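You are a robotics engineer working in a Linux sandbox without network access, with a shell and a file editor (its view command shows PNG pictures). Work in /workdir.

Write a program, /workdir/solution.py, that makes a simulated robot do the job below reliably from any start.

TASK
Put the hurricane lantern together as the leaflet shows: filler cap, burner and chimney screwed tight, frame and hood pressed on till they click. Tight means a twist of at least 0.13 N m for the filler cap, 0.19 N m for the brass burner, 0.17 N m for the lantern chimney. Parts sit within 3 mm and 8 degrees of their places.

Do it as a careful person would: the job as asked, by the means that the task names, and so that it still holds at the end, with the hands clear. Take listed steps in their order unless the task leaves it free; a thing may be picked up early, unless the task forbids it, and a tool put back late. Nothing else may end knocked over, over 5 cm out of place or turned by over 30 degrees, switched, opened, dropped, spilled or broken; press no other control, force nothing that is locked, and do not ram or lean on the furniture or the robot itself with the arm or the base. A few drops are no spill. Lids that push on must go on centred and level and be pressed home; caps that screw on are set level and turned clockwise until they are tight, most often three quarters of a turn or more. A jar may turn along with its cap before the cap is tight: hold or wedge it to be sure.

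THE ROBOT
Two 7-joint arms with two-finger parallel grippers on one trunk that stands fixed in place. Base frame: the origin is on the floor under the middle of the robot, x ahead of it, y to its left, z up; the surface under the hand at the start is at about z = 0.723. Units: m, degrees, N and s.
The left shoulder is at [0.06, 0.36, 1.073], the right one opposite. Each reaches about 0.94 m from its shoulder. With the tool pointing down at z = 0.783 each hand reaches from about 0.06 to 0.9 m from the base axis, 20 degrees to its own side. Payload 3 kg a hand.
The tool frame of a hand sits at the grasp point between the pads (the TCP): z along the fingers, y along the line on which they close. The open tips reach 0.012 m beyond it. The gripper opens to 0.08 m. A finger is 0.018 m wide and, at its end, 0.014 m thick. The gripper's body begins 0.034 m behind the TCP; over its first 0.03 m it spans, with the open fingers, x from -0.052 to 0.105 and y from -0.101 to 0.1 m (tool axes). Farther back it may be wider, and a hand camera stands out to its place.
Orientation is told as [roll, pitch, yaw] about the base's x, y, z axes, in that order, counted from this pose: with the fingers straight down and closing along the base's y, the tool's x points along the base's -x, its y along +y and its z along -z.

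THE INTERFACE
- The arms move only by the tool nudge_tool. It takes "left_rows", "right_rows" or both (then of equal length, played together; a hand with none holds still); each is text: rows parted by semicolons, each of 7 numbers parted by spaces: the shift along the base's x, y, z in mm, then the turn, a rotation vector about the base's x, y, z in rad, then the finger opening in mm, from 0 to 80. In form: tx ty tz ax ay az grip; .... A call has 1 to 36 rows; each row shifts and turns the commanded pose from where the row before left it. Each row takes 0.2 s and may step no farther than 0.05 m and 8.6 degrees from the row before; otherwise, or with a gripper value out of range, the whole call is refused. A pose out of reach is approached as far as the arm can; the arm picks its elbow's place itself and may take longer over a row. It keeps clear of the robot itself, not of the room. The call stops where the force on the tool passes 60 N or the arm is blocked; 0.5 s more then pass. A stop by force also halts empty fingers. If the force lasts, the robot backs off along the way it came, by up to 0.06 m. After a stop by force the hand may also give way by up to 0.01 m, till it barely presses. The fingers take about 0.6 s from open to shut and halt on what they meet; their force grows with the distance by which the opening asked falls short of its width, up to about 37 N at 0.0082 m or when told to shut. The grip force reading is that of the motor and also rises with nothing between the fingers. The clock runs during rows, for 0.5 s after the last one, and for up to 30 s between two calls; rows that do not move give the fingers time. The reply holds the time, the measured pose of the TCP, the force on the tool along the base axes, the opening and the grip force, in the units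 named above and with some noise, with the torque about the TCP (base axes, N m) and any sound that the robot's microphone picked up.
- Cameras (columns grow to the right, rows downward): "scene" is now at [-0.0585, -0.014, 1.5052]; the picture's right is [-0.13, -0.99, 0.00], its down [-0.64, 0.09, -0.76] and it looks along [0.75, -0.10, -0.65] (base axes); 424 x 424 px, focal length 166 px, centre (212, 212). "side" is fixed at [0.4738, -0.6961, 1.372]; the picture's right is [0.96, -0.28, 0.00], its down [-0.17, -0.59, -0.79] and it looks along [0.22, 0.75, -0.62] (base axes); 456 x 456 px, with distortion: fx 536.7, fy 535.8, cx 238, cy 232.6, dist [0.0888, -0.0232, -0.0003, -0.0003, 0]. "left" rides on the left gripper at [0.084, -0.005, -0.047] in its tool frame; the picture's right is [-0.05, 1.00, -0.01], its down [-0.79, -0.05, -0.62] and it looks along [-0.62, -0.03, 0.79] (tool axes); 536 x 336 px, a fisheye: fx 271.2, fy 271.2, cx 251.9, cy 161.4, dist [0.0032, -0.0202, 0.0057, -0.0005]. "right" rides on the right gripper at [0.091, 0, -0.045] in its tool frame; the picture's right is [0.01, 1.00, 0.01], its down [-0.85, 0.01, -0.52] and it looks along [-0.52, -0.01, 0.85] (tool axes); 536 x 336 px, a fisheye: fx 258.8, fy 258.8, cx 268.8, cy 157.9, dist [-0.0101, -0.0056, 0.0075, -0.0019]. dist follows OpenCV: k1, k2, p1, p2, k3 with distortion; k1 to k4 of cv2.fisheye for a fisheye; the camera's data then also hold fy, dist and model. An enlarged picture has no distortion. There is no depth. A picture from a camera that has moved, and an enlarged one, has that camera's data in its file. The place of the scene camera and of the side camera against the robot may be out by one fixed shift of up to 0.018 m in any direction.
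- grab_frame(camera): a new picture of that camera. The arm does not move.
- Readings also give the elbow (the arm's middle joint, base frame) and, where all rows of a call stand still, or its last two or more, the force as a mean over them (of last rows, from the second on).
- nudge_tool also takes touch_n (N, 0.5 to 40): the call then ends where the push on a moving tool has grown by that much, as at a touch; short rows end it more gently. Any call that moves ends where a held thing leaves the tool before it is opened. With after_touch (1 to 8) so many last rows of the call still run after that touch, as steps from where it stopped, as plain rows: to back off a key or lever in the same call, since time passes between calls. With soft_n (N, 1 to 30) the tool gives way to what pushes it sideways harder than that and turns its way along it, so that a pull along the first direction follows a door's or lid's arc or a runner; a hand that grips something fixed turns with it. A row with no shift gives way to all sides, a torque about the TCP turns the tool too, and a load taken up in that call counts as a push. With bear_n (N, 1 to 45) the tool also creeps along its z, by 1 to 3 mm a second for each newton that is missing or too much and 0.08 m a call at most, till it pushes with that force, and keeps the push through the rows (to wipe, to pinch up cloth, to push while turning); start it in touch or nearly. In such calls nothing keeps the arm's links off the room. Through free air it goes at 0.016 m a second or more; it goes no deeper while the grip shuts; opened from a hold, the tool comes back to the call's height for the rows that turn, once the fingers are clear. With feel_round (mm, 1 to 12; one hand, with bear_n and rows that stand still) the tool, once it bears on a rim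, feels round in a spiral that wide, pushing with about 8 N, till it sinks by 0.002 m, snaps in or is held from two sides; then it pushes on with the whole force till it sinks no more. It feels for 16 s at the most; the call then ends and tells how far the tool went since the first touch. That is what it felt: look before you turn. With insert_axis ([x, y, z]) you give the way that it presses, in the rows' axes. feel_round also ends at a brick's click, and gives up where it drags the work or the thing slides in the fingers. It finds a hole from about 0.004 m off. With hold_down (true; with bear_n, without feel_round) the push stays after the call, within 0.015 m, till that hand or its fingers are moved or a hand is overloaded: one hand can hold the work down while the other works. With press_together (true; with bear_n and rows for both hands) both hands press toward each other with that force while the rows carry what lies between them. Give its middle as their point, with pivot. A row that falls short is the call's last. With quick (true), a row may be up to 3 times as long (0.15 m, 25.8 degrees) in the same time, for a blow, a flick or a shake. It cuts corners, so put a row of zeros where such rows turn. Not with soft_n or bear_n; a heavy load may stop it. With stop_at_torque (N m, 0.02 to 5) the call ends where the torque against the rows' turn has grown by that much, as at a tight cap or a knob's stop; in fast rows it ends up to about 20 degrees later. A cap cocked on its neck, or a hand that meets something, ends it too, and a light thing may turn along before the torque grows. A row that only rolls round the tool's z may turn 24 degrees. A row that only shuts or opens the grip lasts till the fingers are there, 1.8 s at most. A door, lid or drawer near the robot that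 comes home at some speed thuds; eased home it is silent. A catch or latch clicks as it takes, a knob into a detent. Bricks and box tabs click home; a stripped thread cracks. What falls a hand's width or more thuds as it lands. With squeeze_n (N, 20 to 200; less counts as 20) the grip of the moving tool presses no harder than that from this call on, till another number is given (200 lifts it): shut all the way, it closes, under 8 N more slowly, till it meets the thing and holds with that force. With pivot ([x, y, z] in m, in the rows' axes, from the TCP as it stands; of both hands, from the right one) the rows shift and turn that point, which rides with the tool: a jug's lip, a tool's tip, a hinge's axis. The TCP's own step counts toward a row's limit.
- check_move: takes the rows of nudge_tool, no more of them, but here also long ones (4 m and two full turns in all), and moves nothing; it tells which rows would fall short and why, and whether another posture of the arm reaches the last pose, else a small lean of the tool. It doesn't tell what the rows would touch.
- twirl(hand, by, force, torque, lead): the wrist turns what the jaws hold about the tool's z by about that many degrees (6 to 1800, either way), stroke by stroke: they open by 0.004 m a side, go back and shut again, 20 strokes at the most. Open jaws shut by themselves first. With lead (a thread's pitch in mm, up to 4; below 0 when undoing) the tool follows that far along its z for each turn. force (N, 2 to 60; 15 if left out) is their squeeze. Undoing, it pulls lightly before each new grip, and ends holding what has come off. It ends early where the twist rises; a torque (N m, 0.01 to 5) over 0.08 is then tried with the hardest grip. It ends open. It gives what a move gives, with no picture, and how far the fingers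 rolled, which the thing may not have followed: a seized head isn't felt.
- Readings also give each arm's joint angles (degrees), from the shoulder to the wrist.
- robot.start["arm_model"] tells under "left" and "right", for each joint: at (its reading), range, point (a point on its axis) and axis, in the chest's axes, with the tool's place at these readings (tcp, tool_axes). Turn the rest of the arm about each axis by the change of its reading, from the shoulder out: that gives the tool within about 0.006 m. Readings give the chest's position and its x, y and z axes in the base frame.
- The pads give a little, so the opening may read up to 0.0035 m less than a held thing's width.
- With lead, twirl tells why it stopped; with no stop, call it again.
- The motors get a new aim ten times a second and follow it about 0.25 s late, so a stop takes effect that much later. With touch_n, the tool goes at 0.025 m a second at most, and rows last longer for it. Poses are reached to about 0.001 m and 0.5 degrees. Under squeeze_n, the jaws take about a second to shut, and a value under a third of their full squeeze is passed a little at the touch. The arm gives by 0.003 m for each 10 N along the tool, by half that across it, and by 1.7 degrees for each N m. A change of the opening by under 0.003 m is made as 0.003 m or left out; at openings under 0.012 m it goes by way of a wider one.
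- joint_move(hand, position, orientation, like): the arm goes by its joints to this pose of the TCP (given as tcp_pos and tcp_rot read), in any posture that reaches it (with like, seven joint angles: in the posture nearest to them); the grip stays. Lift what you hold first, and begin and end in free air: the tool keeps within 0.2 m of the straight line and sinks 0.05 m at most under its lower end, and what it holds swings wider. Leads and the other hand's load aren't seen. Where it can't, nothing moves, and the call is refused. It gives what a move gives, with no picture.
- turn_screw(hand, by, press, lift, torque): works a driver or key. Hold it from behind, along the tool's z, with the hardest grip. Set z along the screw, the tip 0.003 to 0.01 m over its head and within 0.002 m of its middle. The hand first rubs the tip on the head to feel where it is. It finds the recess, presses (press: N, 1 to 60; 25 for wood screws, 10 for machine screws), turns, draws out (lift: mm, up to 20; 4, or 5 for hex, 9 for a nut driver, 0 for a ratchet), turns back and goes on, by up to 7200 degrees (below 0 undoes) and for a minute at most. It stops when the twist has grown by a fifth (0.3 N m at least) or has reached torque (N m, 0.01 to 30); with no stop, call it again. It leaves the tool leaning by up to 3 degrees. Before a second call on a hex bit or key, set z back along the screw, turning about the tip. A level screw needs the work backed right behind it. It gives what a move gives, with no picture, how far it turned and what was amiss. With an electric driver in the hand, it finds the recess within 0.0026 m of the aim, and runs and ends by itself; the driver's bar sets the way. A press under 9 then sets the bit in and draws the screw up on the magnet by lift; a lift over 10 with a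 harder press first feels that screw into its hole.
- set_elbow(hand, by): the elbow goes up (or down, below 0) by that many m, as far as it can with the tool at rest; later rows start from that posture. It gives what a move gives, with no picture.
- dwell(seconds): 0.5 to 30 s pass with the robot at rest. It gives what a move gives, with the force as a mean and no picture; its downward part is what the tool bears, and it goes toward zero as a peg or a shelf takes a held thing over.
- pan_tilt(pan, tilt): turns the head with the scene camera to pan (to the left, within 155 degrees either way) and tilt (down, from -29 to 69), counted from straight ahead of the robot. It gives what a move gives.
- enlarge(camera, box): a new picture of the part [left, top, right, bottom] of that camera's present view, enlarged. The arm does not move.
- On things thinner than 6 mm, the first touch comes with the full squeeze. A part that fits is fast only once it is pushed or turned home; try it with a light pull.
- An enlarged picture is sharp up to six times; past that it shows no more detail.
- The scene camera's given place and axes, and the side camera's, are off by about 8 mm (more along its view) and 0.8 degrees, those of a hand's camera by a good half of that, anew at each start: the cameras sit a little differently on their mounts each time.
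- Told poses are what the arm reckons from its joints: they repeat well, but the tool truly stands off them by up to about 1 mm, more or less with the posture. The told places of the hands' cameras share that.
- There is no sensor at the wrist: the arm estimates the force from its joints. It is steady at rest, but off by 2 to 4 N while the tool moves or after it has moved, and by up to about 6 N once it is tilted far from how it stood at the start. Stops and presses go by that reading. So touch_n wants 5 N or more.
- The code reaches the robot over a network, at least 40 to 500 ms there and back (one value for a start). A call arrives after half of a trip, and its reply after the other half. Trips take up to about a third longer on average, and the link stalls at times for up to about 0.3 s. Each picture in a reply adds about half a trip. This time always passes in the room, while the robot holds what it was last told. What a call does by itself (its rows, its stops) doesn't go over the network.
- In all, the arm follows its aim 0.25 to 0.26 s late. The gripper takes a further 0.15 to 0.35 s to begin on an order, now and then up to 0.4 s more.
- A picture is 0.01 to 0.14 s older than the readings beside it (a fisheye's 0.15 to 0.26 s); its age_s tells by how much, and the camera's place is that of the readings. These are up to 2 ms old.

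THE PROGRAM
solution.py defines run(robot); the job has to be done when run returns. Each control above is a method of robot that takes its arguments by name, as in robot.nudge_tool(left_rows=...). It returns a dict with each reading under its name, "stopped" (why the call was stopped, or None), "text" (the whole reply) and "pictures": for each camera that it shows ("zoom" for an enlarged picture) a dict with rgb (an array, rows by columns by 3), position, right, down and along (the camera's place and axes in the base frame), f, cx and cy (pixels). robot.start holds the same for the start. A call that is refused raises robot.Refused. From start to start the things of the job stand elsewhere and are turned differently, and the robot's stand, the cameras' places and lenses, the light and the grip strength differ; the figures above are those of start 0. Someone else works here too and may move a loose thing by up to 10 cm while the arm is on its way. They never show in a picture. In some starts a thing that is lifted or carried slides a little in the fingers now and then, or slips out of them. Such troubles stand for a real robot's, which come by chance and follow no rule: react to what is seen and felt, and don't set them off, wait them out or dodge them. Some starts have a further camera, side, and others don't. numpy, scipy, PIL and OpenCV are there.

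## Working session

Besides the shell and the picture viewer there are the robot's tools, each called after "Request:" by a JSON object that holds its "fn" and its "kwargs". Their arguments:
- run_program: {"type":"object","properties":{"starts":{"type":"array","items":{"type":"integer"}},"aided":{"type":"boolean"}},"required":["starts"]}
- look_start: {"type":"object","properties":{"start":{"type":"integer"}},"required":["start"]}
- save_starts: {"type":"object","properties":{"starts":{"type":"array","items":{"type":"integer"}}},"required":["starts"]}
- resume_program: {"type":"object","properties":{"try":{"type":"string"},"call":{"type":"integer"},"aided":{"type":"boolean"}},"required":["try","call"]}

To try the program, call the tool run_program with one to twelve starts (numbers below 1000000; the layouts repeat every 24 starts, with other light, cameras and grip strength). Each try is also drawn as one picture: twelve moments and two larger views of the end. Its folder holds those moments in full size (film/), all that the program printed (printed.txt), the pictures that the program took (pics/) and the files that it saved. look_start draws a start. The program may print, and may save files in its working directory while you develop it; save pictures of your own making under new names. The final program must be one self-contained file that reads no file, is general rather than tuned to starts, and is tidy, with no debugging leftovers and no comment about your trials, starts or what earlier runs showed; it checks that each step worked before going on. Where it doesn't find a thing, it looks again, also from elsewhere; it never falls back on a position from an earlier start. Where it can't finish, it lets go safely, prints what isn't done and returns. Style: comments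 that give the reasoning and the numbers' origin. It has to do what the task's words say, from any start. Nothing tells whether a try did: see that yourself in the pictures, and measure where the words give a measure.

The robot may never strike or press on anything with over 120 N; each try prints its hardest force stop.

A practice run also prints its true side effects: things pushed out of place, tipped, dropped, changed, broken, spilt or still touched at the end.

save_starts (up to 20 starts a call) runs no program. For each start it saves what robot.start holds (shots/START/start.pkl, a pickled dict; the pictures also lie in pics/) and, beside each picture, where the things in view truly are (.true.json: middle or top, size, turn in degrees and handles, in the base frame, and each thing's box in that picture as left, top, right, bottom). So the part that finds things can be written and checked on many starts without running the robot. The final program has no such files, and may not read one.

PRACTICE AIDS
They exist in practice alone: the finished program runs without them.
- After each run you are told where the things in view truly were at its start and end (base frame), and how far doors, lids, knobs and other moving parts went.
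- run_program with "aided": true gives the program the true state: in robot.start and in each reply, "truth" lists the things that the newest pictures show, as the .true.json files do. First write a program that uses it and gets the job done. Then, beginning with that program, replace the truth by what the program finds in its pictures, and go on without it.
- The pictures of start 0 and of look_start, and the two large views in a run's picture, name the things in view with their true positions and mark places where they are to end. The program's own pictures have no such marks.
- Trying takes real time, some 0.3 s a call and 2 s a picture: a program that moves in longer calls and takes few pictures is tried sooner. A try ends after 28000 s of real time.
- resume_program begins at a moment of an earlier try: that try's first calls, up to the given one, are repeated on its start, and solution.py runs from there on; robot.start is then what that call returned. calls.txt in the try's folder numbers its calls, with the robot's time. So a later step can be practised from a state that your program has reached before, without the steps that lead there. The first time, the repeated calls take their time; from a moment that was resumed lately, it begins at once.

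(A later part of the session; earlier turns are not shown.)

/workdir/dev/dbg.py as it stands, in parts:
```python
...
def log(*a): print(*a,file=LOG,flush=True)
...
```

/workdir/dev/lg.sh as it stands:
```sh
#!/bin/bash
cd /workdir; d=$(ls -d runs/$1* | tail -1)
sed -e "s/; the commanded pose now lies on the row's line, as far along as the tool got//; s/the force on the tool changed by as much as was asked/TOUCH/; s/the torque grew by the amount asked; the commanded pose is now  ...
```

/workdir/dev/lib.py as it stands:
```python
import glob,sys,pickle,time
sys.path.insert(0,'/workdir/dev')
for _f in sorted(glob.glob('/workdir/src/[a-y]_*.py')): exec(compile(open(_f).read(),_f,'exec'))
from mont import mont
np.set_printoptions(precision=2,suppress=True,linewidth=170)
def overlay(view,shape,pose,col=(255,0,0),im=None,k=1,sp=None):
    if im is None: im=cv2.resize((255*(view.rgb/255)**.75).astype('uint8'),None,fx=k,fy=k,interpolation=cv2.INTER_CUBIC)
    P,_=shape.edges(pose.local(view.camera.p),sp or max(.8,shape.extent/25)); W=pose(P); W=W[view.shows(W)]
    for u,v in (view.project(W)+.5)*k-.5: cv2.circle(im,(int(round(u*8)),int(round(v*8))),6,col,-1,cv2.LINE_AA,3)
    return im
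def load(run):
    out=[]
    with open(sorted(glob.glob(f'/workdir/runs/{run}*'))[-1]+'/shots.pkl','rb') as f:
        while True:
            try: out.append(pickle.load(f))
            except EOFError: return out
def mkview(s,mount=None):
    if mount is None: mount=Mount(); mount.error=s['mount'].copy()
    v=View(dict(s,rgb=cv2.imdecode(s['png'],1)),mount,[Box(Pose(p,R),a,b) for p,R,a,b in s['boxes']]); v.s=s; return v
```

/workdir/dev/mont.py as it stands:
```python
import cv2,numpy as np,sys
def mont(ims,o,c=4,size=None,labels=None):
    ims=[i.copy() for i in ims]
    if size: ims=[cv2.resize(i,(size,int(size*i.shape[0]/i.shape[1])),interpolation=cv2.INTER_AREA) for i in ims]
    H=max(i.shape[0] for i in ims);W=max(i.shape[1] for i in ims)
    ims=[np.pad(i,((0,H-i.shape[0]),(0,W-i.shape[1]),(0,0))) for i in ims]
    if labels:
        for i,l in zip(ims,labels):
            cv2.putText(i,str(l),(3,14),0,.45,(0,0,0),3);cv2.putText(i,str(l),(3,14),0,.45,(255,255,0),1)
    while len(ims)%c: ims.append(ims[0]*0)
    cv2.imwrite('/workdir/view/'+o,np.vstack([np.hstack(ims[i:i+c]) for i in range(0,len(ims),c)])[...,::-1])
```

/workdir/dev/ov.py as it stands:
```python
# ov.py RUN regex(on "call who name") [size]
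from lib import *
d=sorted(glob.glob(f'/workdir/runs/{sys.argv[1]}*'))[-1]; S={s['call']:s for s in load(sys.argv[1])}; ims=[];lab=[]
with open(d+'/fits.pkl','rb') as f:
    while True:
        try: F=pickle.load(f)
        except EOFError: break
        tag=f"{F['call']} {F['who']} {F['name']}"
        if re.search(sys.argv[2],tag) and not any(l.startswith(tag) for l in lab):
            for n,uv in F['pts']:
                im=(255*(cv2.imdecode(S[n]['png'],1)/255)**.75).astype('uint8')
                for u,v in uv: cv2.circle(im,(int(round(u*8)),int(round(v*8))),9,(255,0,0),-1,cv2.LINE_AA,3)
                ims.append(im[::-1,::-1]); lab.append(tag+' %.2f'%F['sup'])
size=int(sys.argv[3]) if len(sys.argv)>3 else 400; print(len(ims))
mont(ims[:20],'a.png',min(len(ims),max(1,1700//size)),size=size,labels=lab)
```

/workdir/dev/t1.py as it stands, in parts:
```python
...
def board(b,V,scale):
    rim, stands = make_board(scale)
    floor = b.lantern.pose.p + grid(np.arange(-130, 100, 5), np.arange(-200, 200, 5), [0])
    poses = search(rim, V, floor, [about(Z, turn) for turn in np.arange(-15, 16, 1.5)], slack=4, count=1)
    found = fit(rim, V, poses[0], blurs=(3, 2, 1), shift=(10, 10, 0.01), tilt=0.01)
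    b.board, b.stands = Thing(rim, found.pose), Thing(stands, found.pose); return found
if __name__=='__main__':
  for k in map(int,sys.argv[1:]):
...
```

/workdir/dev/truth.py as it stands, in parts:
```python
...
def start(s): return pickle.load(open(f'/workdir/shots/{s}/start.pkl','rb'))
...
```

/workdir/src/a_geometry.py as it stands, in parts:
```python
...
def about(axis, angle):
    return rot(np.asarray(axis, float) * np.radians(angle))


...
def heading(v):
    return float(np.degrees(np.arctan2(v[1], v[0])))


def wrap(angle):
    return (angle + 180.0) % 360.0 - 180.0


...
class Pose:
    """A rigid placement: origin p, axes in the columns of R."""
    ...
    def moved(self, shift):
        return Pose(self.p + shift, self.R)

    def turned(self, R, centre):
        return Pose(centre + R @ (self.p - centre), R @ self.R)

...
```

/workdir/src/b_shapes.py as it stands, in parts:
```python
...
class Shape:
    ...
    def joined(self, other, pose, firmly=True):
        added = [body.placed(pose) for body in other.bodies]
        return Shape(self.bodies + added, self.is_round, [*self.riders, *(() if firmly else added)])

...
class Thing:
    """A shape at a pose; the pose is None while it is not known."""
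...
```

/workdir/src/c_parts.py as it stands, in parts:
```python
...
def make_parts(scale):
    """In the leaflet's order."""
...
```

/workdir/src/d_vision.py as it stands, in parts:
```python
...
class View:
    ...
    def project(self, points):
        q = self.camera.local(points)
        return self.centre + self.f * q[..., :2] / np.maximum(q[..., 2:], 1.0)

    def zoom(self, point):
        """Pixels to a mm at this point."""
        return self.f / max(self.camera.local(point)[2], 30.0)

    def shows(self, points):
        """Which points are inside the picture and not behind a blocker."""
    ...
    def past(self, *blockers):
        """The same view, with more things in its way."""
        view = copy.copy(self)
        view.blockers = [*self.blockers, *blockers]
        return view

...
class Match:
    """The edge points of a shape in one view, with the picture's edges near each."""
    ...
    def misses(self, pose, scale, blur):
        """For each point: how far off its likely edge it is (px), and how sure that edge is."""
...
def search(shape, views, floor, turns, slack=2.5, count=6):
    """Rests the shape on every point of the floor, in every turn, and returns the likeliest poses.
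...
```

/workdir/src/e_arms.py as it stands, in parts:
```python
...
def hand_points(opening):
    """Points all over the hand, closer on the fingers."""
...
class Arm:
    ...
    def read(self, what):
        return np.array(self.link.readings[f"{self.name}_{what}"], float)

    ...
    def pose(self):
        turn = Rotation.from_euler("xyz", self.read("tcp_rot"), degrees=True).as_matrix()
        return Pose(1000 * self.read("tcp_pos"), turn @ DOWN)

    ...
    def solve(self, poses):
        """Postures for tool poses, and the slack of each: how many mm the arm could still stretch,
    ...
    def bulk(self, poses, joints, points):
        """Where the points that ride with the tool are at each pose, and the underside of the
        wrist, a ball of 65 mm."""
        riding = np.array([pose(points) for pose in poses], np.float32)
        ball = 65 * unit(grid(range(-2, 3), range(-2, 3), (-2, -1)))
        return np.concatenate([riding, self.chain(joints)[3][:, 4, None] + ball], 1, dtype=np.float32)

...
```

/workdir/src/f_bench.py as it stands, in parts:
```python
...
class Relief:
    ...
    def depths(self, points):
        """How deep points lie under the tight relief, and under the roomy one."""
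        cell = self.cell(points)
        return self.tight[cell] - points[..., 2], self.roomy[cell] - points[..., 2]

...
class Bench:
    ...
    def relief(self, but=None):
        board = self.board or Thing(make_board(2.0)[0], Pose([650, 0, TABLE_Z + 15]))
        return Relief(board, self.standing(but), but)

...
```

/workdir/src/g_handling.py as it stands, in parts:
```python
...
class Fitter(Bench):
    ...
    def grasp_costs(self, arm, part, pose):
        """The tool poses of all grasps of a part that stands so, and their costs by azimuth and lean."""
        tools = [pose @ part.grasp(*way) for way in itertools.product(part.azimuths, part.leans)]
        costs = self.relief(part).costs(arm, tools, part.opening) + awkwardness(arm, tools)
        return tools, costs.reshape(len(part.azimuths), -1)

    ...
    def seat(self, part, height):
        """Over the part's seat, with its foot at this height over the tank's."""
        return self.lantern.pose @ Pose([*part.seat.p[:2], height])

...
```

```bash
cd /workdir; dev/lg.sh 025_start22 | sed -n '/>> screw burner/,/let_go/p' | grep -v "press t" | tail -32| cut -c1-140; echo; dev/lg.sh 025_start3 | sed -n '/>> screw burner/,/let_go/p' | grep -v "press t" | sed '/let_go/q' | tail -22| cut -c1-140
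```

```text
 fit screw tank [686.4 164.8 736.3] d [1.2 0.2 0.] tilt 0.0 yaw -66.6 sup 0.54 err[0.4 -0.2 0.3] t0
 #189 screw t354/2.0 l [687.3 166. 788.5] [0. 0. 75.3] F[0.5 1.9 -1.6] Mz0.11 w32.2 
 #191 roll t356/2.1 l [687. 165.3 788.3] [-0.4 0. 68.7] F[-0.9 0.7 0.3] Mz-0.01 w32.2 [row 3: TORQUE]
 #193 roll t360/3.8 l [687.3 165.7 788.] [-0.6 -0.2 62.6] F[-0.8 -0.5 18.9] Mz-0.03 w32.2 
 #194 ease t362/2.9 l [688. 166.5 787.8] [-0.6 -0.1 62.5] F[-0.9 0.3 -0.2] Mz-0.07 w42.3 
 #195 roll t363/0.6 l [687.9 166.4 787.8] [-0.6 -0.1 62.5] F[-1. 0.3 -0.3] Mz-0.07 w42.3 
 fit screw tank [687.8 165. 736.3] d [1.4 0.1 0.] tilt 0.0 yaw -63.1 sup 0.53 err[0.8 -0. 0.3] t0
 #197 screw t366/2.9 l [688.6 165.4 787.5] [0. -0.2 78.7] F[-0.8 -1.6 -1.6] Mz0.06 w31.5 
 #199 roll t371/7.4 l [688.3 165.5 787.] [-0.3 -0.7 22.8] F[-0.4 1.7 0.3] Mz0.15 w31.5 [row 8: TORQUE]
 #201 roll t375/4.2 l [688.4 165.4 786.9] [-0.6 -1.3 17.] F[-1.6 0.1 26.3] Mz-0.02 w31.5 
 #202 ease t377/3.7 l [688.2 165.5 786.9] [-0.5 -1.3 17.] F[-0.8 1.7 0.7] Mz-0.01 w42.5 
 #203 roll t378/0.6 l [688.3 165.5 787.] [-0.5 -1.3 17.] F[-0.8 1.7 0.6] Mz-0.01 w42.5 
 fit screw tank [688.2 165.4 736.3] d [0.4 0.4 0.] tilt 0.0 yaw -59.6 sup 0.49 err[0.2 0.4 0.3] t0
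 #205 screw t382/2.5 l [688.6 165.1 787.5] [-0.1 -0.1 82.5] F[-2.1 0.3 -0.1] Mz0.05 w31.6 
 #208 roll t388/8.4 l [688.4 165.3 785.5] [-0.4 -0.8 8.5] F[-1. -0.9 1.4] Mz0.1 w31.5 [row 10: TORQUE]
 #210 roll t392/4.8 l [688.7 165.3 785.2] [-0.5 -1.8 2.7] F[-1.5 1.7 32.2] Mz0.04 w31.5 
 #211 ease t394/4.6 l [689.5 165.3 785.2] [-0.4 -1.8 2.4] F[0.2 1.8 0.2] Mz0.03 w42.4 
 #212 roll t395/0.6 l [689.5 165.3 785.3] [-0.4 -1.8 2.4] F[0.3 1.7 0.3] Mz0.03 w42.4 
 fit screw tank [689.6 159.8 736.3] d [1.4 -5.6 0.] tilt 0.0 yaw -105.6 sup 0.31 err[0.6 0.8 0.3] t0
 #214 screw t399/3.2 l [690.2 159.5 787.] [0. -0.2 36.2] F[-0.2 1.6 -1.6] Mz-0.01 w31.7 
 #217 roll t404/7.3 l [690.5 159.9 784.3] [0. -1.5 -31.8] F[-1.6 -0.6 5.6] Mz0.14 w31.5 [row 10: TORQUE]
 #220 roll t409/2.1 l [692.1 160.4 784.1] [0.1 -2.6 -32.3] F[-1.9 2.1 5.9] Mz0.26 w31.5 [row 3: TORQUE]
 #221 ease t410/3.3 l [692.1 160.7 784.1] [0.1 -2.6 -32.3] F[0.8 2. 4.2] Mz0.16 w42.3 
 #222 roll t412/2.1 l [692.1 160.6 784.1] [0.1 -2.6 -32.3] F[0.7 1.9 4.1] Mz0.17 w42.3 
 fit screw tank [688.4 156.3 736.3] d [-1.2 -3.5 -0.] tilt 0.0 yaw -145.8 sup 0.39 err[-0.6 0.3 0.3] t0
 #224 screw t414/2.6 l [691.2 159.9 806.8] [0.1 -2.6 -32.3] F[1.2 0.9 -3.6] Mz0.02 w42.4 
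>> inspect burner (577s)
 #225 travel t416/2.4 l [687.9 162.1 887.5] [0.1 0.3 -42.9] F[-0.2 0.5 -3.8] Mz0.14 w80.0 
 #227 travel t419/2.9 l [683.3 160.1 887.5] [0.1 0.2 6.8] F[-0.3 0.7 -2.8] Mz-0.05 w80.0 
 fit measure_lantern tank [684.1 155.5 739.3] d [-4.3 -0.8 3.] tilt 0.0 yaw -144.1 sup 0.03 err[0.1 20.5 -95.7] t3
!! TROUBLE inspect the lantern is not where it was seen T:burner [686, 135, 889] y53 t3 z[873, 905]
>> let_go (584s)

 #272 roll t551/15.9 l [720.6 71.2 782.8] [0. -0.3 -45.4] F[-0.6 -0.3 8.6] Mz-0.14 w31.9 
 #273 ease t553/3.6 l [720.5 71.3 782.8] [0. -0.3 -45.9] F[-0.1 0.9 -2.5] Mz0.05 w42.9 
 #274 roll t555/1.2 l [720.9 71.8 782.7] [-0.5 0.3 58.3] F[-0.9 0.5 -1.1] Mz-0.04 w42.9 
 fit screw tank [720.2 71.6 735.6] d [-0.4 0. 0.] tilt 0.0 yaw -83.7 sup 0.49 err[0.2 -0.4 0.6] t0
 #276 screw t558/3.0 l [720.9 72.1 785.1] [-0.1 -0.1 57.9] F[-0.9 -0.5 -1.9] Mz-0.06 w32.7 
 #278 roll t564/10.8 l [720.8 71. 783.9] [0.2 -0.4 -45.9] F[2.8 -1.1 12.4] Mz-0.07 w32.7 
 #279 ease t566/3.4 l [721.7 71. 784.] [0.1 -0.3 -46.4] F[0.2 -0.7 -0.2] Mz0.01 w42.6 
 #280 roll t568/1.2 l [721.9 71. 784.2] [-0.5 0. 58.1] F[-0.7 -0.5 -2.8] Mz-0.1 w42.6 
 fit screw tank [721. 71.3 735.6] d [0.9 -0.3 0.] tilt 0.0 yaw -83.7 sup 0.50 err[0. 0.3 0.6] t0
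 #282 screw t571/3.5 l [722. 71.8 785.5] [0.3 0. 58.] F[-1.1 -0.1 -2.] Mz-0.26 w31.9 
 #284 roll t574/3.0 l [721.6 71.3 785.6] [0.2 0. 57.4] F[-1.3 -1.9 1.] Mz-0.21 w31.7 [row 2: TORQUE]
 #286 roll t579/9.0 l [721.7 71.3 785.5] [0.1 -0.4 51.3] F[0.8 0.4 16.3] Mz0.02 w31.7 
 #287 ease t581/4.5 l [721.6 71.4 785.3] [0.2 -0.3 50.8] F[-1.1 0.5 -0.1] Mz0.0 w42.8 
 #288 roll t582/0.8 l [721.7 71.3 785.6] [0.1 -0.3 50.8] F[-1. 0.5 -0.3] Mz0.0 w42.8 
 fit screw tank [720.9 70.9 735.6] d [-0.1 -0.4 0.] tilt 0.0 yaw -81.7 sup 0.52 err[-0.1 -0.1 0.6] t0
 #290 screw t586/3.1 l [721.4 71.2 785.1] [-0.1 -0.1 59.9] F[-0.2 0.1 -1.1] Mz0.06 w32.3 
 #292 roll t592/13.1 l [720. 70.5 782.8] [0. -0.5 -43.8] F[0.6 2.3 12.] Mz0.11 w31.9 
 #293 ease t594/3.7 l [719.8 70.4 782.8] [0. -0.5 -44.4] F[0.8 1.2 -0.7] Mz-0.08 w42.9 
 #294 roll t596/2.5 l [719.9 70.6 782.6] [-0.6 0.2 59.8] F[-0.5 1.3 -0.2] Mz-0.26 w42.9 
 fit screw tank [722.1 74. 735.6] d [1.2 3.1 -0.] tilt 0.0 yaw -72.7 sup 0.05 err[13.1 16. 0.6] t0
!! TROUBLE screw the lantern is not where it was seen T:burner [709, 58, 782] y-137 t0 z[767, 797]
>> let_go (877s)
```

```bash
cd /workdir/dev; cat > sc.py <<'E'
# per-stroke account: sc.py RUN part
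from lib import *
import subprocess
run,part=sys.argv[1:3]; L=subprocess.run(['./lg.sh',run],capture_output=True,text=True).stdout.split('\n')
S={s['call']:s for s in load(run) if s['part']==part and s['tag'].startswith(('screw','lower'))}
ev={}
for l in L:
    m=re.match(r' #(\d+) (\w+) \S+ \w \[(.*?)\] \[(.*?)\] F\[(.*?)\] Mz(\S+) w(\S+) ?(.*)',l)
    if m: ev[int(m[1])]=(m[2],float(m[4].split()[2]),float(m[5].split()[2]),float(m[6]),'T' if 'TORQUE' in m[8] else '')
prev=None
for c in sorted(S):
    t=S[c]['truth']; 
    if prev:
        o=''
        for k in range(prev+1,c):
            if k in ev and ev[k][0]=='roll' and ev[k-1][0]!='ease': o+=' [F%.0f M%.2f roll%.0f%s F%.0f M%.2f]'%(ev[k-1][2],ev[k-1][3],ev[k-1][1]-ev[k][1],ev[k][4],ev[k][2],ev[k][3])
        p=S[prev]['truth']; dt=wrap(p['tank']['yaw']-t['tank']['yaw'])
        print(c,'rel %.0f tank %.0f z%.0f'%(wrap(p[part]['yaw']-t[part]['yaw']-dt),dt,1000*(t[part]['foot_top_z'][0]-t['tank']['foot_top_z'][0])),o)
    prev=c
E
python3 sc.py 025_start22 cap;python3 sc.py 025_start22 burner; python3 sc.py 025_start3 burner; python3 sc.py 025_start6 cap; python3 sc.py 025_start6 burner
```

```text
91 rel 22 tank -1 z35  [F16 M-0.09 roll16T F-0 M-0.06] [F24 M-0.09 roll6 F23 M-0.07]
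97 rel 105 tank 0 z34  [F17 M0.03 roll104 F14 M-0.05]
103 rel 103 tank -1 z34  [F16 M0.16 roll104 F15 M0.10]
111 rel 63 tank -1 z33  [F17 M0.02 roll58T F1 M0.10] [F21 M0.12 roll6 F20 M0.05]
117 rel 105 tank 0 z33  [F19 M0.20 roll104 F16 M0.18]
123 rel 101 tank 0 z32  [F18 M0.12 roll104 F17 M-0.06]
129 rel 92 tank -2 z32  [F17 M0.25 roll103 F13 M0.00]
137 rel 0 tank -5 z32  [F17 M-0.11 roll6T F-0 M-0.02] [F19 M-0.11 roll5T F3 M-0.05]
168 rel 103 tank 0 z38  [F17 M0.17 roll104 F15 M-0.10]
176 rel 42 tank -2 z37  [F17 M-0.07 roll34T F-1 M0.13] [F20 M0.11 roll6 F22 M0.03]
182 rel 104 tank 0 z37  [F16 M0.13 roll104 F13 M0.09]
188 rel 105 tank 0 z36  [F18 M0.14 roll104 F13 M0.25]
196 rel 17 tank -4 z36  [F15 M0.09 roll7T F0 M-0.01] [F19 M-0.01 roll6 F19 M-0.03]
204 rel 64 tank -2 z36  [F20 M0.07 roll56T F0 M0.15] [F26 M0.17 roll6 F26 M-0.02]
213 rel 80 tank -3 z35  [F32 M0.11 roll74T F1 M0.10] [F33 M0.10 roll6 F32 M0.04]
223 rel 64 tank 0 z35  [F37 M0.08 roll68T F6 M0.14] [F42 M0.13 roll0T F6 M0.26]
171 rel 95 tank 1 z38  [F16 M-0.01 roll104 F9 M-0.17]
178 rel 103 tank 0 z38  [F16 M-0.05 roll104 F13 M-0.22]
184 rel 105 tank 0 z37  [F15 M-0.05 roll104 F13 M-0.22]
190 rel 104 tank 0 z37  [F14 M-0.04 roll104 F11 M-0.06]
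198 rel 17 tank -2 z37  [F14 M-0.20 roll5T F-0 M0.03] [F18 M0.03 roll6 F17 M-0.02]
207 rel 63 tank -2 z36  [F14 M-0.15 roll58T F-0 M-0.14] [F20 M-0.07 roll6 F20 M-0.02]
216 rel 50 tank -1 z36  [F15 M-0.13 roll42T F-2 M0.05] [F18 M0.00 roll6 F19 M-0.09]
222 rel 97 tank 0 z36  [F13 M-0.09 roll104 F11 M-0.04]
228 rel 103 tank 0 z35  [F14 M-0.11 roll104 F13 M-0.20]
237 rel 53 tank -1 z35  [F14 M-0.14 roll43T F-1 M-0.11] [F21 M-0.10 roll6 F22 M-0.18]
243 rel 104 tank 0 z34  [F13 M0.07 roll104 F14 M0.01]
252 rel 76 tank -1 z34  [F15 M-0.13 roll70T F1 M-0.06] [F22 M-0.10 roll6 F20 M-0.04]
260 rel 41 tank -1 z34  [F15 M-0.13 roll33T F-0 M-0.18] [F17 M-0.21 roll6 F15 M0.03]
269 rel 36 tank -1 z33  [F14 M-0.18 roll28T F-0 M0.01] [F21 M0.01 roll6 F20 M-0.15]
275 rel 99 tank 0 z33  [F12 M-0.07 roll104 F9 M-0.14]
281 rel 103 tank 0 z32  [F13 M-0.06 roll104 F12 M-0.07]
289 rel 10 tank -2 z32  [F13 M-0.31 roll1T F1 M-0.21] [F17 M-0.21 roll6 F16 M0.02]
295 rel 47 tank 38 z32  [F14 M0.03 roll104 F12 M0.11]
338 rel 1 tank 91 z32  [F17 M0.10 roll90T F1 M-0.25] [F25 M-0.19 roll0T F-0 M-0.08]
89 rel 107 tank -1 z36  [F16 M0.02 roll104 F17 M-0.05]
97 rel 29 tank 0 z36  [F17 M-0.14 roll26T F0 M-0.08] [F19 M-0.06 roll6 F19 M-0.06]
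105 rel 75 tank 0 z36  [F16 M-0.09 roll67T F1 M-0.05] [F20 M-0.03 roll6 F20 M-0.06]
111 rel 104 tank 0 z35  [F13 M-0.14 roll104 F13 M-0.09]
118 rel 105 tank 0 z35  [F18 M-0.09 roll104 F16 M-0.23]
127 rel 28 tank 0 z34  [F16 M-0.18 roll23T F2 M-0.15] [F18 M-0.20 roll6 F18 M-0.14]
133 rel 105 tank 0 z34  [F16 M-0.08 roll104 F12 M-0.04]
141 rel 66 tank 0 z33  [F16 M-0.15 roll60T F-1 M0.07] [F20 M0.02 roll6 F21 M-0.04]
147 rel 103 tank 1 z33  [F15 M-0.07 roll104 F15 M-0.08]
153 rel 105 tank 0 z32  [F14 M-0.08 roll104 F12 M-0.09]
161 rel 31 tank -3 z32  [F12 M-0.07 roll29T F-0 M-0.06] [F16 M-0.11 roll2T F1 M-0.07]
194 rel 72 tank -1 z38  [F16 M-0.14 roll64T F1 M-0.03] [F20 M-0.04 roll6 F19 M-0.04]
200 rel 106 tank 0 z37  [F14 M-0.03 roll104 F12 M-0.20]
209 rel 23 tank 0 z37  [F16 M-0.10 roll18T F-0 M-0.07] [F22 M-0.11 roll6 F22 M-0.16]
217 rel 14 tank -3 z37  [F15 M-0.29 roll7T F-1 M0.04] [F19 M-0.03 roll6 F19 M-0.07]
225 rel 92 tank -1 z36  [F16 M-0.09 roll85T F1 M0.01] [F19 M0.03 roll6 F19 M-0.07]
231 rel 105 tank 0 z36  [F15 M-0.09 roll104 F13 M0.00]
237 rel 101 tank 1 z35  [F15 M-0.11 roll104 F12 M-0.13]
245 rel 51 tank -2 z35  [F16 M-0.12 roll43T F1 M-0.04] [F18 M-0.03 roll6 F18 M-0.02]
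251 rel 104 tank 0 z34  [F16 M-0.02 roll104 F13 M-0.14]
258 rel 104 tank 0 z34  [F18 M-0.13 roll104 F16 M-0.05]
267 rel 79 tank -1 z34  [F16 M-0.14 roll72T F1 M-0.04] [F18 M-0.08 roll6 F17 M-0.11]
276 rel 48 tank -1 z33  [F16 M-0.16 roll40T F1 M0.08] [F22 M0.08 roll6 F21 M-0.14]
284 rel 69 tank -1 z33  [F15 M-0.21 roll63T F1 M0.00] [F19 M0.00 roll6 F18 M0.05]
293 rel 37 tank -1 z33  [F15 M-0.20 roll30T F-0 M-0.18] [F23 M-0.18 roll6 F22 M-0.14]
303 rel 61 tank -2 z32  [F19 M-0.21 roll52T F2 M-0.14] [F23 M-0.15 roll6 F23 M-0.18]
312 rel 36 tank 0 z32  [F14 M-0.04 roll36T F0 M-0.03] [F20 M0.01 roll0T F-0 M-0.07]
```

```bash
cd /workdir/dev; cat > g5.py <<'E'
from lib import *
import subprocess
def tp(s): t=s['truth']['tank']; return Pose([1000*t['centre'][0],1000*t['centre'][1],1000*t['foot_top_z'][0]],about(Z,t['yaw']))
def scale(run): return float(re.search(r'<< calibrate .*\] (\S+)',open(glob.glob(f'/workdir/runs/{run}')[0]+'/log.txt').read())[1])
if __name__=='__main__':
  rng=np.random.default_rng(0)
  for run in ['025_start22','025_start3','025_start6','025_start10']:
    parts=make_parts(scale(run)); names=[p.name for p in parts]; res={}
    for s in load(run):
        if not s['tag'].startswith('screw'): continue
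        k=names.index(s['part']); sh=parts[0].shape
        for p in parts[1:k]: sh=sh.joined(p.shape,p.seat,p.twist or p.clicks)
        T=tp(s); p=parts[k]; v=mkview(s).past(Thing(p.shape,T@p.seat)); axis=(T@p.seat).p
        turns=np.arange(-105,106,3)+1.3; off=rng.normal(size=3)*[.7,.7,0]
        W=[Match(v,sh,P,1.,3.).misses(P,1.,1.5)[2] for t in turns for P in [T.turned(about(Z,t),axis).moved(off)]]
        for nm,f in (('mean',np.mean),('sum.2',lambda w:(w-.2).sum()),('sum.35',lambda w:(w-.35).sum())):
            sc=np.array([f(w) for w in W]); res.setdefault((p.name,nm),[]).append(sc[abs(turns)<4].max()-sc[abs(turns)>10].max())
    for k in res: print(run,k,'min %.2f med %.2f'%(min(res[k]),np.median(res[k])))
E
python3 g5.py
```

```text
025_start22 ('cap', 'mean') min 0.26 med 0.38
025_start22 ('cap', 'sum.2') min 120.79 med 160.38
025_start22 ('cap', 'sum.35') min 106.22 med 147.94
025_start22 ('burner', 'mean') min 0.05 med 0.07
025_start22 ('burner', 'sum.2') min 35.80 med 51.69
025_start22 ('burner', 'sum.35') min 34.90 med 45.43
025_start3 ('cap', 'mean') min 0.22 med 0.30
025_start3 ('cap', 'sum.2') min 93.85 med 126.17
025_start3 ('cap', 'sum.35') min 93.85 med 125.34
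025_start3 ('burner', 'mean') min 0.02 med 0.05
025_start3 ('burner', 'sum.2') min 25.14 med 41.82
025_start3 ('burner', 'sum.35') min 18.11 med 37.79
025_start6 ('cap', 'mean') min 0.29 med 0.39
025_start6 ('cap', 'sum.2') min 123.63 med 158.32
025_start6 ('cap', 'sum.35') min 129.93 med 154.87
025_start6 ('burner', 'mean') min 0.02 med 0.09
025_start6 ('burner', 'sum.2') min 30.11 med 50.57
025_start6 ('burner', 'sum.35') min 19.61 med 47.36
025_start6 ('chimney', 'mean') min 0.04 med 0.12
025_start6 ('chimney', 'sum.2') min 8.80 med 42.89
025_start6 ('chimney', 'sum.35') min 14.50 med 48.59
025_start10 ('cap', 'mean') min 0.29 med 0.35
025_start10 ('cap', 'sum.2') min 120.15 med 154.05
025_start10 ('cap', 'sum.35') min 126.90 med 146.63
025_start10 ('burner', 'mean') min 0.02 med 0.05
025_start10 ('burner', 'sum.2') min 24.99 med 56.00
025_start10 ('burner', 'sum.35') min 21.09 med 45.76
025_start10 ('chimney', 'mean') min 0.10 med 0.16
025_start10 ('chimney', 'sum.2') min 54.63 med 58.19
025_start10 ('chimney', 'sum.35') min 58.98 med 63.18
```

```bash
cd /workdir/dev; ./lg.sh 025_start3 | sed -n '/CHECKPOINT frame/,$p' | head -42 | cut -c1-150; python3 ov.py 025_start3 "^(47[0-9]|480) (check_hold|lower|pick)" 400
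```

```text
CHECKPOINT frame call 465
>> plan frame (1207s)
<< plan right lean -45
>> locate frame (1207s)
 #466 travel t931/2.1 r [716.3 -185.1 902.2] [-0.3 -0.1 -10.5] F[0.7 1.8 0.5] Mz0.06 w79.8 
 #468 travel t935/1.9 r [722.2 -198.2 901.9] [-0.1 -0.1 39.7] F[0. 2.1 0.] Mz0.01 w79.8 
 fit locate frame [787.5 -170.6 738.4] d [0.4 -0. -0.5] tilt 74.9 yaw -75.1 sup 0.64 err[0.2 0.2 23.6] t75
>> plan frame (1213s)
<< plan right lean -45
>> pick frame (1213s)
 #470 travel t939/2.1 r [674.1 -200.8 815.6] [-0.1 -29.8 15.1] F[-0.5 0.1 0.2] Mz0.11 w50.7 
 fit pick frame [787.5 -171.2 738.7] d [0. -0.5 0.3] tilt 74.9 yaw -75.2 sup 0.63 err[0.2 -0.3 23.8] t75
 #472 pick t941/0.8 r [674.1 -200.7 815.7] [-0.1 -29.8 15.1] F[-0.5 0.2 0.2] Mz0.11 w50.7 
 #473 pick t944/1.9 r [673.5 -201.1 772.6] [-0.1 -29.8 15.1] F[0.2 1.3 0.9] Mz0.07 w50.7 
 #474 pick t946/4.4 r [673.5 -201.4 772.8] [0.3 -29.8 14.6] F[0.8 1.1 0.6] Mz0.07 w36.3 
 #475 pick t948/3.1 r [673.5 -201.2 793.] [0.3 -29.8 14.6] F[-0.5 0.7 -1.5] Mz0.16 w36.3 
 fit check_hold frame [787.5 -171.4 759.2] d [0. -0.3 0.3] tilt 75.2 yaw -75.7 sup 0.62 err[0. 0.9 25.1] t75
 fit check_hold frame [787.4 -171.3 759.3] d [-0.1 -0.2 0.3] tilt 75.2 yaw -75.6 sup 0.61 err[-0.1 0.9 25.1] t75
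>> insert frame (1227s)
 #477 travel t957/8.5 r [709.8 58.3 913.9] [0.1 45.4 147.1] F[0.1 0.1 -2.] Mz0.16 w36.3 
 #478 travel t958/1.0 r [709.9 58.2 914.2] [0.1 45.4 147.] F[0.1 0.2 -2.] Mz0.14 w36.3 
 fit check_hold frame [712.7 58.2 791.9] d [0.5 1.2 0.3] tilt 0.9 yaw 57.0 sup 0.60 err[0.1 -0.5 0.1] t1
 fit check_hold frame [712.9 58.6 792.1] d [0.7 1.6 0.4] tilt 1.1 yaw 57.1 sup 0.60 err[0.2 -0.3 0.1] t1
 fit lower tank [711.3 56.1 735.2] d [0.5 -0.2 0.] tilt 0.0 yaw -114.3 sup 0.63 err[0.3 0.1 0.2] t0
 #481 lower t960/1.7 r [710.1 57.3 904.8] [1.2 45.4 147.8] F[0.6 0.1 -1.] Mz0.16 w36.3 
 #482 lower t962/4.0 r [710.5 57.9 903.7] [1. 45.4 147.6] F[0.4 0. 0.5] Mz0.14 w36.3 ["row 4: TOUCH"]
 #483 insert t963/2.9 r [710.1 57.9 905.9] [1.2 45.4 147.7] F[-0.1 -0.5 -1.1] Mz0.14 w36.3 
 fit check_hold frame [712.1 56.7 783.7] d [0.1 0.2 0.1] tilt 0.3 yaw 57.0 sup 0.60 err[-0. -0.5 0.5] t1
 fit check_hold frame [712.1 56.8 783.8] d [0.1 0.3 0.1] tilt 0.3 yaw 57.0 sup 0.61 err[-0. -0.5 0.5] t1
 fit lower tank [711.2 56.1 735.] d [-0.1 -0. -0.2] tilt 0.0 yaw -114.2 sup 0.65 err[0.2 0.1 0.] t0
 #486 lower t966/1.8 r [710.2 58. 904.5] [1.7 45.7 148.1] F[-1. -0.7 -1.] Mz0.24 w36.3 
 #487 lower t967/4.1 r [710.4 58.5 903.8] [1.2 45.7 147.7] F[-0.3 -0.8 -0.6] Mz0.19 w36.3 ["row 4: TOUCH"]
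 #488 insert t968/2.6 r [710.8 58.2 905.8] [1.6 45.3 148.] F[0.6 -1. -1.3] Mz0.17 w36.3 
 fit check_hold frame [712.2 56.6 783.5] d [-0.1 -0. -0.2] tilt 0.1 yaw 57.0 sup 0.60 err[0.3 -0.4 1.4] t1
 fit check_hold frame [712.2 56.7 783.4] d [-0.1 0. -0.2] tilt 0.1 yaw 57.0 sup 0.61 err[0.3 -0.4 1.4] t1
 fit lower tank [711.3 56. 734.9] d [0.1 -0. -0.1] tilt 0.0 yaw -115.2 sup 0.66 err[0.3 0. -0.1] t0
 #491 lower t971/1.4 r [709.3 58.2 905.5] [1.6 45.4 148.] F[0.8 0.4 -1.3] Mz0.13 w36.3 
 #492 lower t972/4.3 r [709.6 58.2 904.] [1.5 45.4 147.9] F[1.1 0.2 0.] Mz0.17 w36.3 ["row 4: TOUCH"]
 #493 insert t974/3.6 r [709.8 57.4 905.8] [1.6 45.3 148.] F[0.9 0.9 -1.6] Mz0.09 w36.3 
 fit check_hold frame [711.1 56.1 783.6] d [-0.1 0.3 0.1] tilt 0.2 yaw 56.9 sup 0.59 err[0.1 -0.1 1.5] t1
 fit check_hold frame [711.1 56.2 783.6] d [-0.1 0.3 0.2] tilt 0.2 yaw 56.9 sup 0.59 err[0.1 -0. 1.5] t1
 fit lower tank [711.1 56.3 734.9] d [-0.1 0.2 -0.1] tilt 0.0 yaw -114.3 sup 0.65 err[0.1 0.3 -0.1] t0
4
```

View /workdir/view/a.png

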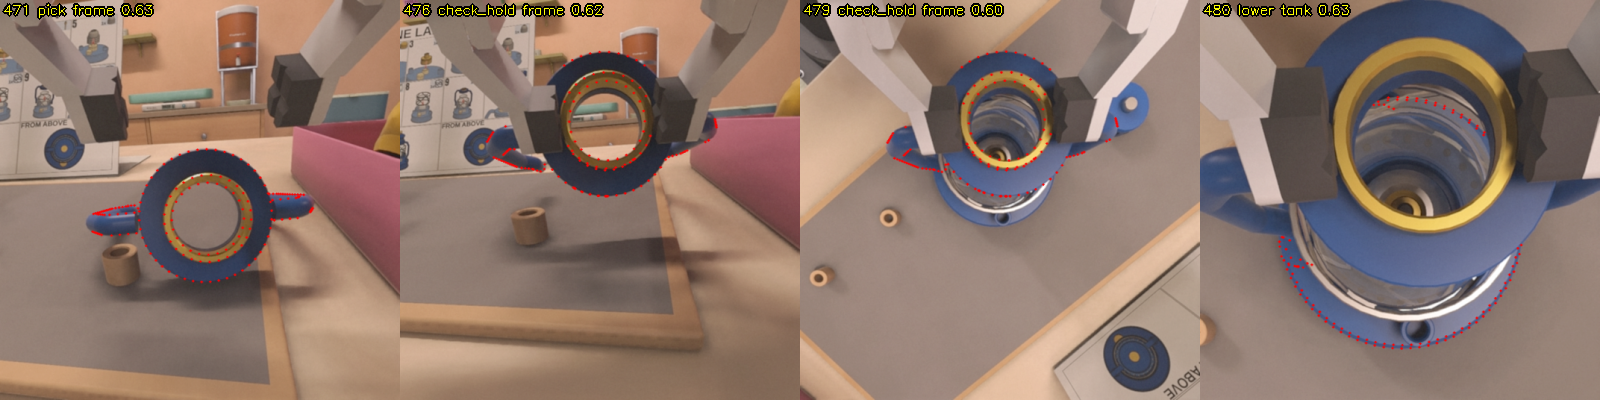

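```bash
cd /workdir/dev; ./lg.sh 025_start10 | sed -n '/>> pick globe/,/CHECKPOINT/p' | grep -v "travel\|insert t" | cut -c1-150 | awk '!(/check_hold/ && c++%2)'; cat > g6.py <<'E'
from lib import *
ims=[]
for run in ('025_start13','019_start37'):
  for s in load(run):
    if 'truth' not in s or not s['truth'].get('wick'): continue
    c=1000*np.array(s['truth']['wick']['centre']); v=mkview(s)
    if v.shows(c[None])[0] and (s['call']<30 or s['call']>300 or run[2]=='9'):
        u,w=v.project(c); h=int(95*v.zoom(c)); im=cv2.getRectSubPix(v.rgb,(2*h,2*h),(u,w))[::-1,::-1]; ims.append((v.zoom(c)*min(1,min(u,w,536-u,536-w)/h),im))
ims.sort(key=lambda e:-e[0]); mont([i for _,i in ims[:4]],'a.png',4,size=400)
E
python3 g6.py
```

```text
>> pick globe (889s)
 fit pick globe [816.3 -188.6 733.1] d [-0.1 0.2 0.4] tilt 0.0 sup 0.52 err[0.3 0.4 -0.9] t0
 #372 pick t756/0.8 r [816.2 -188.8 825.4] [0. -0.1 15.3] F[-1.6 3.7 1.6] Mz0.06 w63.0 
 #373 pick t758/1.2 r [816.7 -188.7 808.5] [0. -0.1 15.3] F[-2.1 1.7 2.9] Mz0.0 w63.0 
 #374 pick t759/2.1 {squeeze_n: 20} r [816.7 -188.7 808.7] [0. -0.2 15.3] F[-2.1 1.7 3.2] Mz-0.01 w47.4 
 #375 pick t761/2.3 r [815.9 -188.8 828.2] [0. -0.1 15.3] F[-4.1 2.7 -1.2] Mz-0.2 w47.4 
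 fit check_hold globe [815.6 -188.8 752.9] d [0.1 0.1 0.3] tilt 0.0 sup 0.54 err[-0.4 0.2 -0.1] t0
>> insert globe (899s)
 fit check_hold globe [710.9 48.8 808.1] d [-0.2 -0.2 0.] tilt 0.1 sup 0.46 err[-0.1 -0.1 -0.9] t0
 fit lower tank [711.5 49.1 733.2] d [-0.1 -0. 0.4] tilt 0.0 yaw -95.6 sup 0.53 err[0.5 0.1 -0.8] t0
 #380 lower t769/1.7 r [711.2 49.1 875.1] [-0.1 -0.2 39.7] F[-0.3 1.8 1.6] Mz0.01 w47.4 
 #381 lower t770/3.1 r [712. 49.3 872.3] [0. -0.2 39.7] F[-1.7 1.9 -0.4] Mz-0.1 w47.4 ["row 5: TOUCH"]
 fit check_hold globe [711.8 48.4 800.6] d [0.3 0.1 -0.] tilt 0.2 sup 0.47 err[-0.3 -0.6 -0.4] t0
 fit lower tank [711.6 49. 733.5] d [0.1 -0.1 0.3] tilt 0.0 yaw -95.5 sup 0.54 err[0.6 0. -0.5] t0
 #385 lower t774/1.6 r [712.6 48.7 875.8] [-0.1 -0.2 39.7] F[-3. 3.1 0.8] Mz-0.11 w47.4 
 #386 lower t776/3.4 r [712.6 48.6 872.1] [-0.1 -0.2 39.7] F[-2.5 3.7 0.4] Mz-0.17 w47.4 ["row 5: TOUCH"]
 fit check_hold globe [711.3 48. 801.9] d [-1.4 -0.4 -0.1] tilt 1.1 sup 0.45 err[-0.1 -0.7 -0.7] t1
 fit lower tank [711.4 49. 733.5] d [-0.1 -0. 0.] tilt 0.0 yaw -95.6 sup 0.55 err[0.4 -0. -0.5] t0
 #390 lower t780/1.6 r [710.3 47.9 875.9] [-0.4 -1.3 39.7] F[-1.4 2.5 -0.5] Mz-0.2 w47.4 
 #391 lower t782/3.0 r [710.6 48.9 871.9] [-0.4 -1.2 39.7] F[-2.1 3.6 0.4] Mz-0.1 w47.4 ["row 5: TOUCH"]
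 fit check_hold globe [710.8 48.5 801.7] d [0. -0.2 0.1] tilt 0.2 sup 0.46 err[-0.3 -0.5 -0.4] t0
 fit lower tank [711.3 49. 733.6] d [-0.1 0. 0.1] tilt 0.0 yaw -95.6 sup 0.56 err[0.3 -0. -0.4] t0
 #395 lower t785/1.6 r [711.9 49.6 876.] [-0.4 -1.3 39.7] F[-1.9 1.7 -0.1] Mz-0.05 w47.4 
 #396 lower t787/2.8 r [712.3 50. 872.7] [-0.5 -1.3 39.7] F[-1.9 3.7 -0.8] Mz-0.03 w47.4 ["row 5: TOUCH"]
 fit check_hold globe [710.6 48.9 801.1] d [-0.6 -0.2 -0.4] tilt 0.5 sup 0.47 err[-0.1 0.1 -0.2] t0
 fit lower tank [711.4 49.1 733.5] d [0.1 0.2 -0.1] tilt 0.0 yaw -95.6 sup 0.54 err[0.4 0.1 -0.5] t0
 #400 lower t791/1.8 r [710.6 47.9 876.2] [-0.4 -2. 39.7] F[-2.3 2. -1.2] Mz-0.11 w47.4 
 #401 lower t793/7.1 r [711.4 48.1 867.1] [-0.4 -1.9 39.7] F[-2.3 2.5 2.8] Mz-0.07 w47.4 
 #402 ease t795/6.6 r [711. 47.3 867.] [-0.4 -1.9 39.7] F[-2.2 2. 1.] Mz-0.1 w63.4 
 #403 release t797/1.1 r [710.7 47.6 891.6] [-0.4 -1.9 39.7] F[-3.9 2.4 0.1] Mz-0.16 w63.4 
>> inspect globe (957s)
 fit measure_lantern tank [711.4 49.1 733.] d [0. -0. -0.5] tilt 0.0 yaw -95.4 sup 0.57 err[0.4 0.1 -1.] t0
 fit inspect globe [711.3 47.6 790.8] d [-0.1 -1.5 -0.1] tilt 0.0 sup 0.41 err[0.3 -0.4 -1.2] t0
 fit inspect globe [711.3 47.6 790.8] d [-0.1 -1.5 -5.1] tilt 0.0 sup 0.41 err[0.3 -0.4 -1.2] t0
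 fit inspect globe [712.4 49.6 791.3] d [1. 0.5 -11.7] tilt 0.1 sup 0.23 err[1.5 1.6 -0.8] t0
<< inspect globe high home off [-0.1 -1.5 -0.1] tilt 0.0 T:tank [711, 49, 757] y-95 t0 z[734, 779] | T:globe [711, 48, 828] y-153 t0 z[792, 863]
 #408 assemble t806/0.9 {seconds: 0.5} 
CHECKPOINT guard call 408
```

View /workdir/view/a.png

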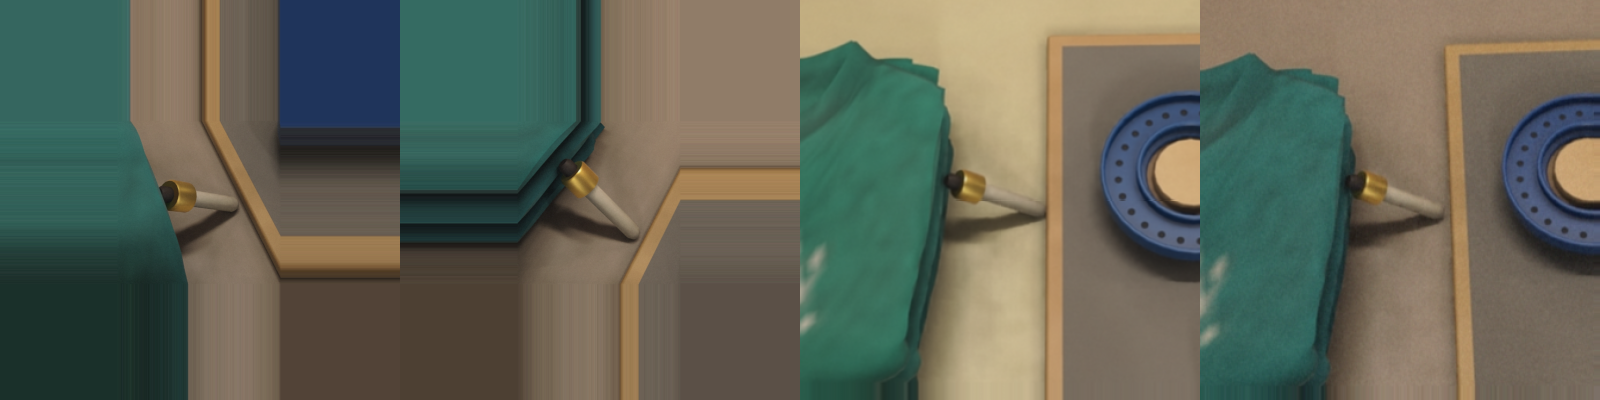

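```bash
cd /workdir/dev; cat >> lib.py <<'E'
def ckpt(run,name):
    import io,types
    d=sorted(glob.glob(f'/workdir/runs/{run}*'))[-1]; n=int(d.split('start')[-1])%24
    robot=types.SimpleNamespace(start=pickle.load(open(f'/workdir/shots/{n}/start.pkl','rb')))
    class U(pickle.Unpickler):
        def persistent_load(s,i): return robot if i=='robot' else robot.start if i=='readings' else globals()[i]
    return U(open(f'{d}/ck_{name}.pkl','rb')).load()[2]
E
cat > g7.py <<'E'
from lib import *
j=ckpt('025_start13','wick'); p=j.loose[0]; print(p.pose.p,p.pose.tilt,heading(p.pose.axis),j.board.pose.p); arm=j.arms[0]
p.pose.R=about(Z, heading(p.pose.axis) + 90) @ about(X, p.pose.tilt)
tools,c=j.grasp_costs(arm,p,p.pose); _,g=j.grasp_costs(arm,p,j.seat(p,p.lowered)); print(g.min(0),c.min(0),sep='\n')
for k in c.argsort(None)[:8]:
    J,sl=arm.solve([tools[k]]); P=arm.bulk([tools[k]],J,hand_points(p.opening)); t,r=j.relief(p).depths(P)
    print(p.azimuths[k//12],p.leans[k%12],'%.1f'%c.flat[k],sl,t.max(),r.max(),(r>0).sum(),tools[k].p,tools[k].axis)
E
python3 g7.py
```

```text
[768.01 428.64 723.03] 55.47948804261812 96.27052592273215 [761.3   79.53 725.17]
[  0.96   0.72   0.71   0.81   1.     1.23   1.44 173.41 308.53   0.8    1.13   1.5 ]
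[ 83.24  65.61  61.16  54.76  48.91  45.86  42.2   39.44 142.22 112.46  58.    48.13]
270 72 39.4 [12.76] -22.49322509765625 41.0593935011708 508 [763.81 466.87 756.67] [-0.03  0.28 -0.96]
255 72 40.5 [14.46] -17.86273193359375 47.08692035663955 550 [762.27 466.81 756.51] [ 0.22  0.29 -0.93]
285 72 41.0 [11.52] -17.70361328125 47.08692035663955 546 [765.32 467.15 756.51] [-0.27  0.24 -0.93]
240 72 42.1 [20.21] -12.447991752735447 52.55200824726455 529 [760.81 466.99 756.02] [ 0.45  0.26 -0.85]
270 60 42.2 [23.46] -24.929314994922947 40.07068500507705 551 [763.58 468.98 756.27] [-0.01  0.08 -1.  ]
255 60 42.6 [31.73] -18.868096733204197 46.1319032667958 598 [762.44 468.94 756.15] [ 0.22  0.09 -0.97]
285 60 43.0 [16.98] -18.868096733204197 46.1319032667958 594 [764.7  469.19 756.15] [-0.23  0.04 -0.97]
240 60 44.0 [29.79] -13.304192924610447 51.69580707538955 564 [761.36 469.08 755.79] [ 0.43  0.06 -0.9 ]
```

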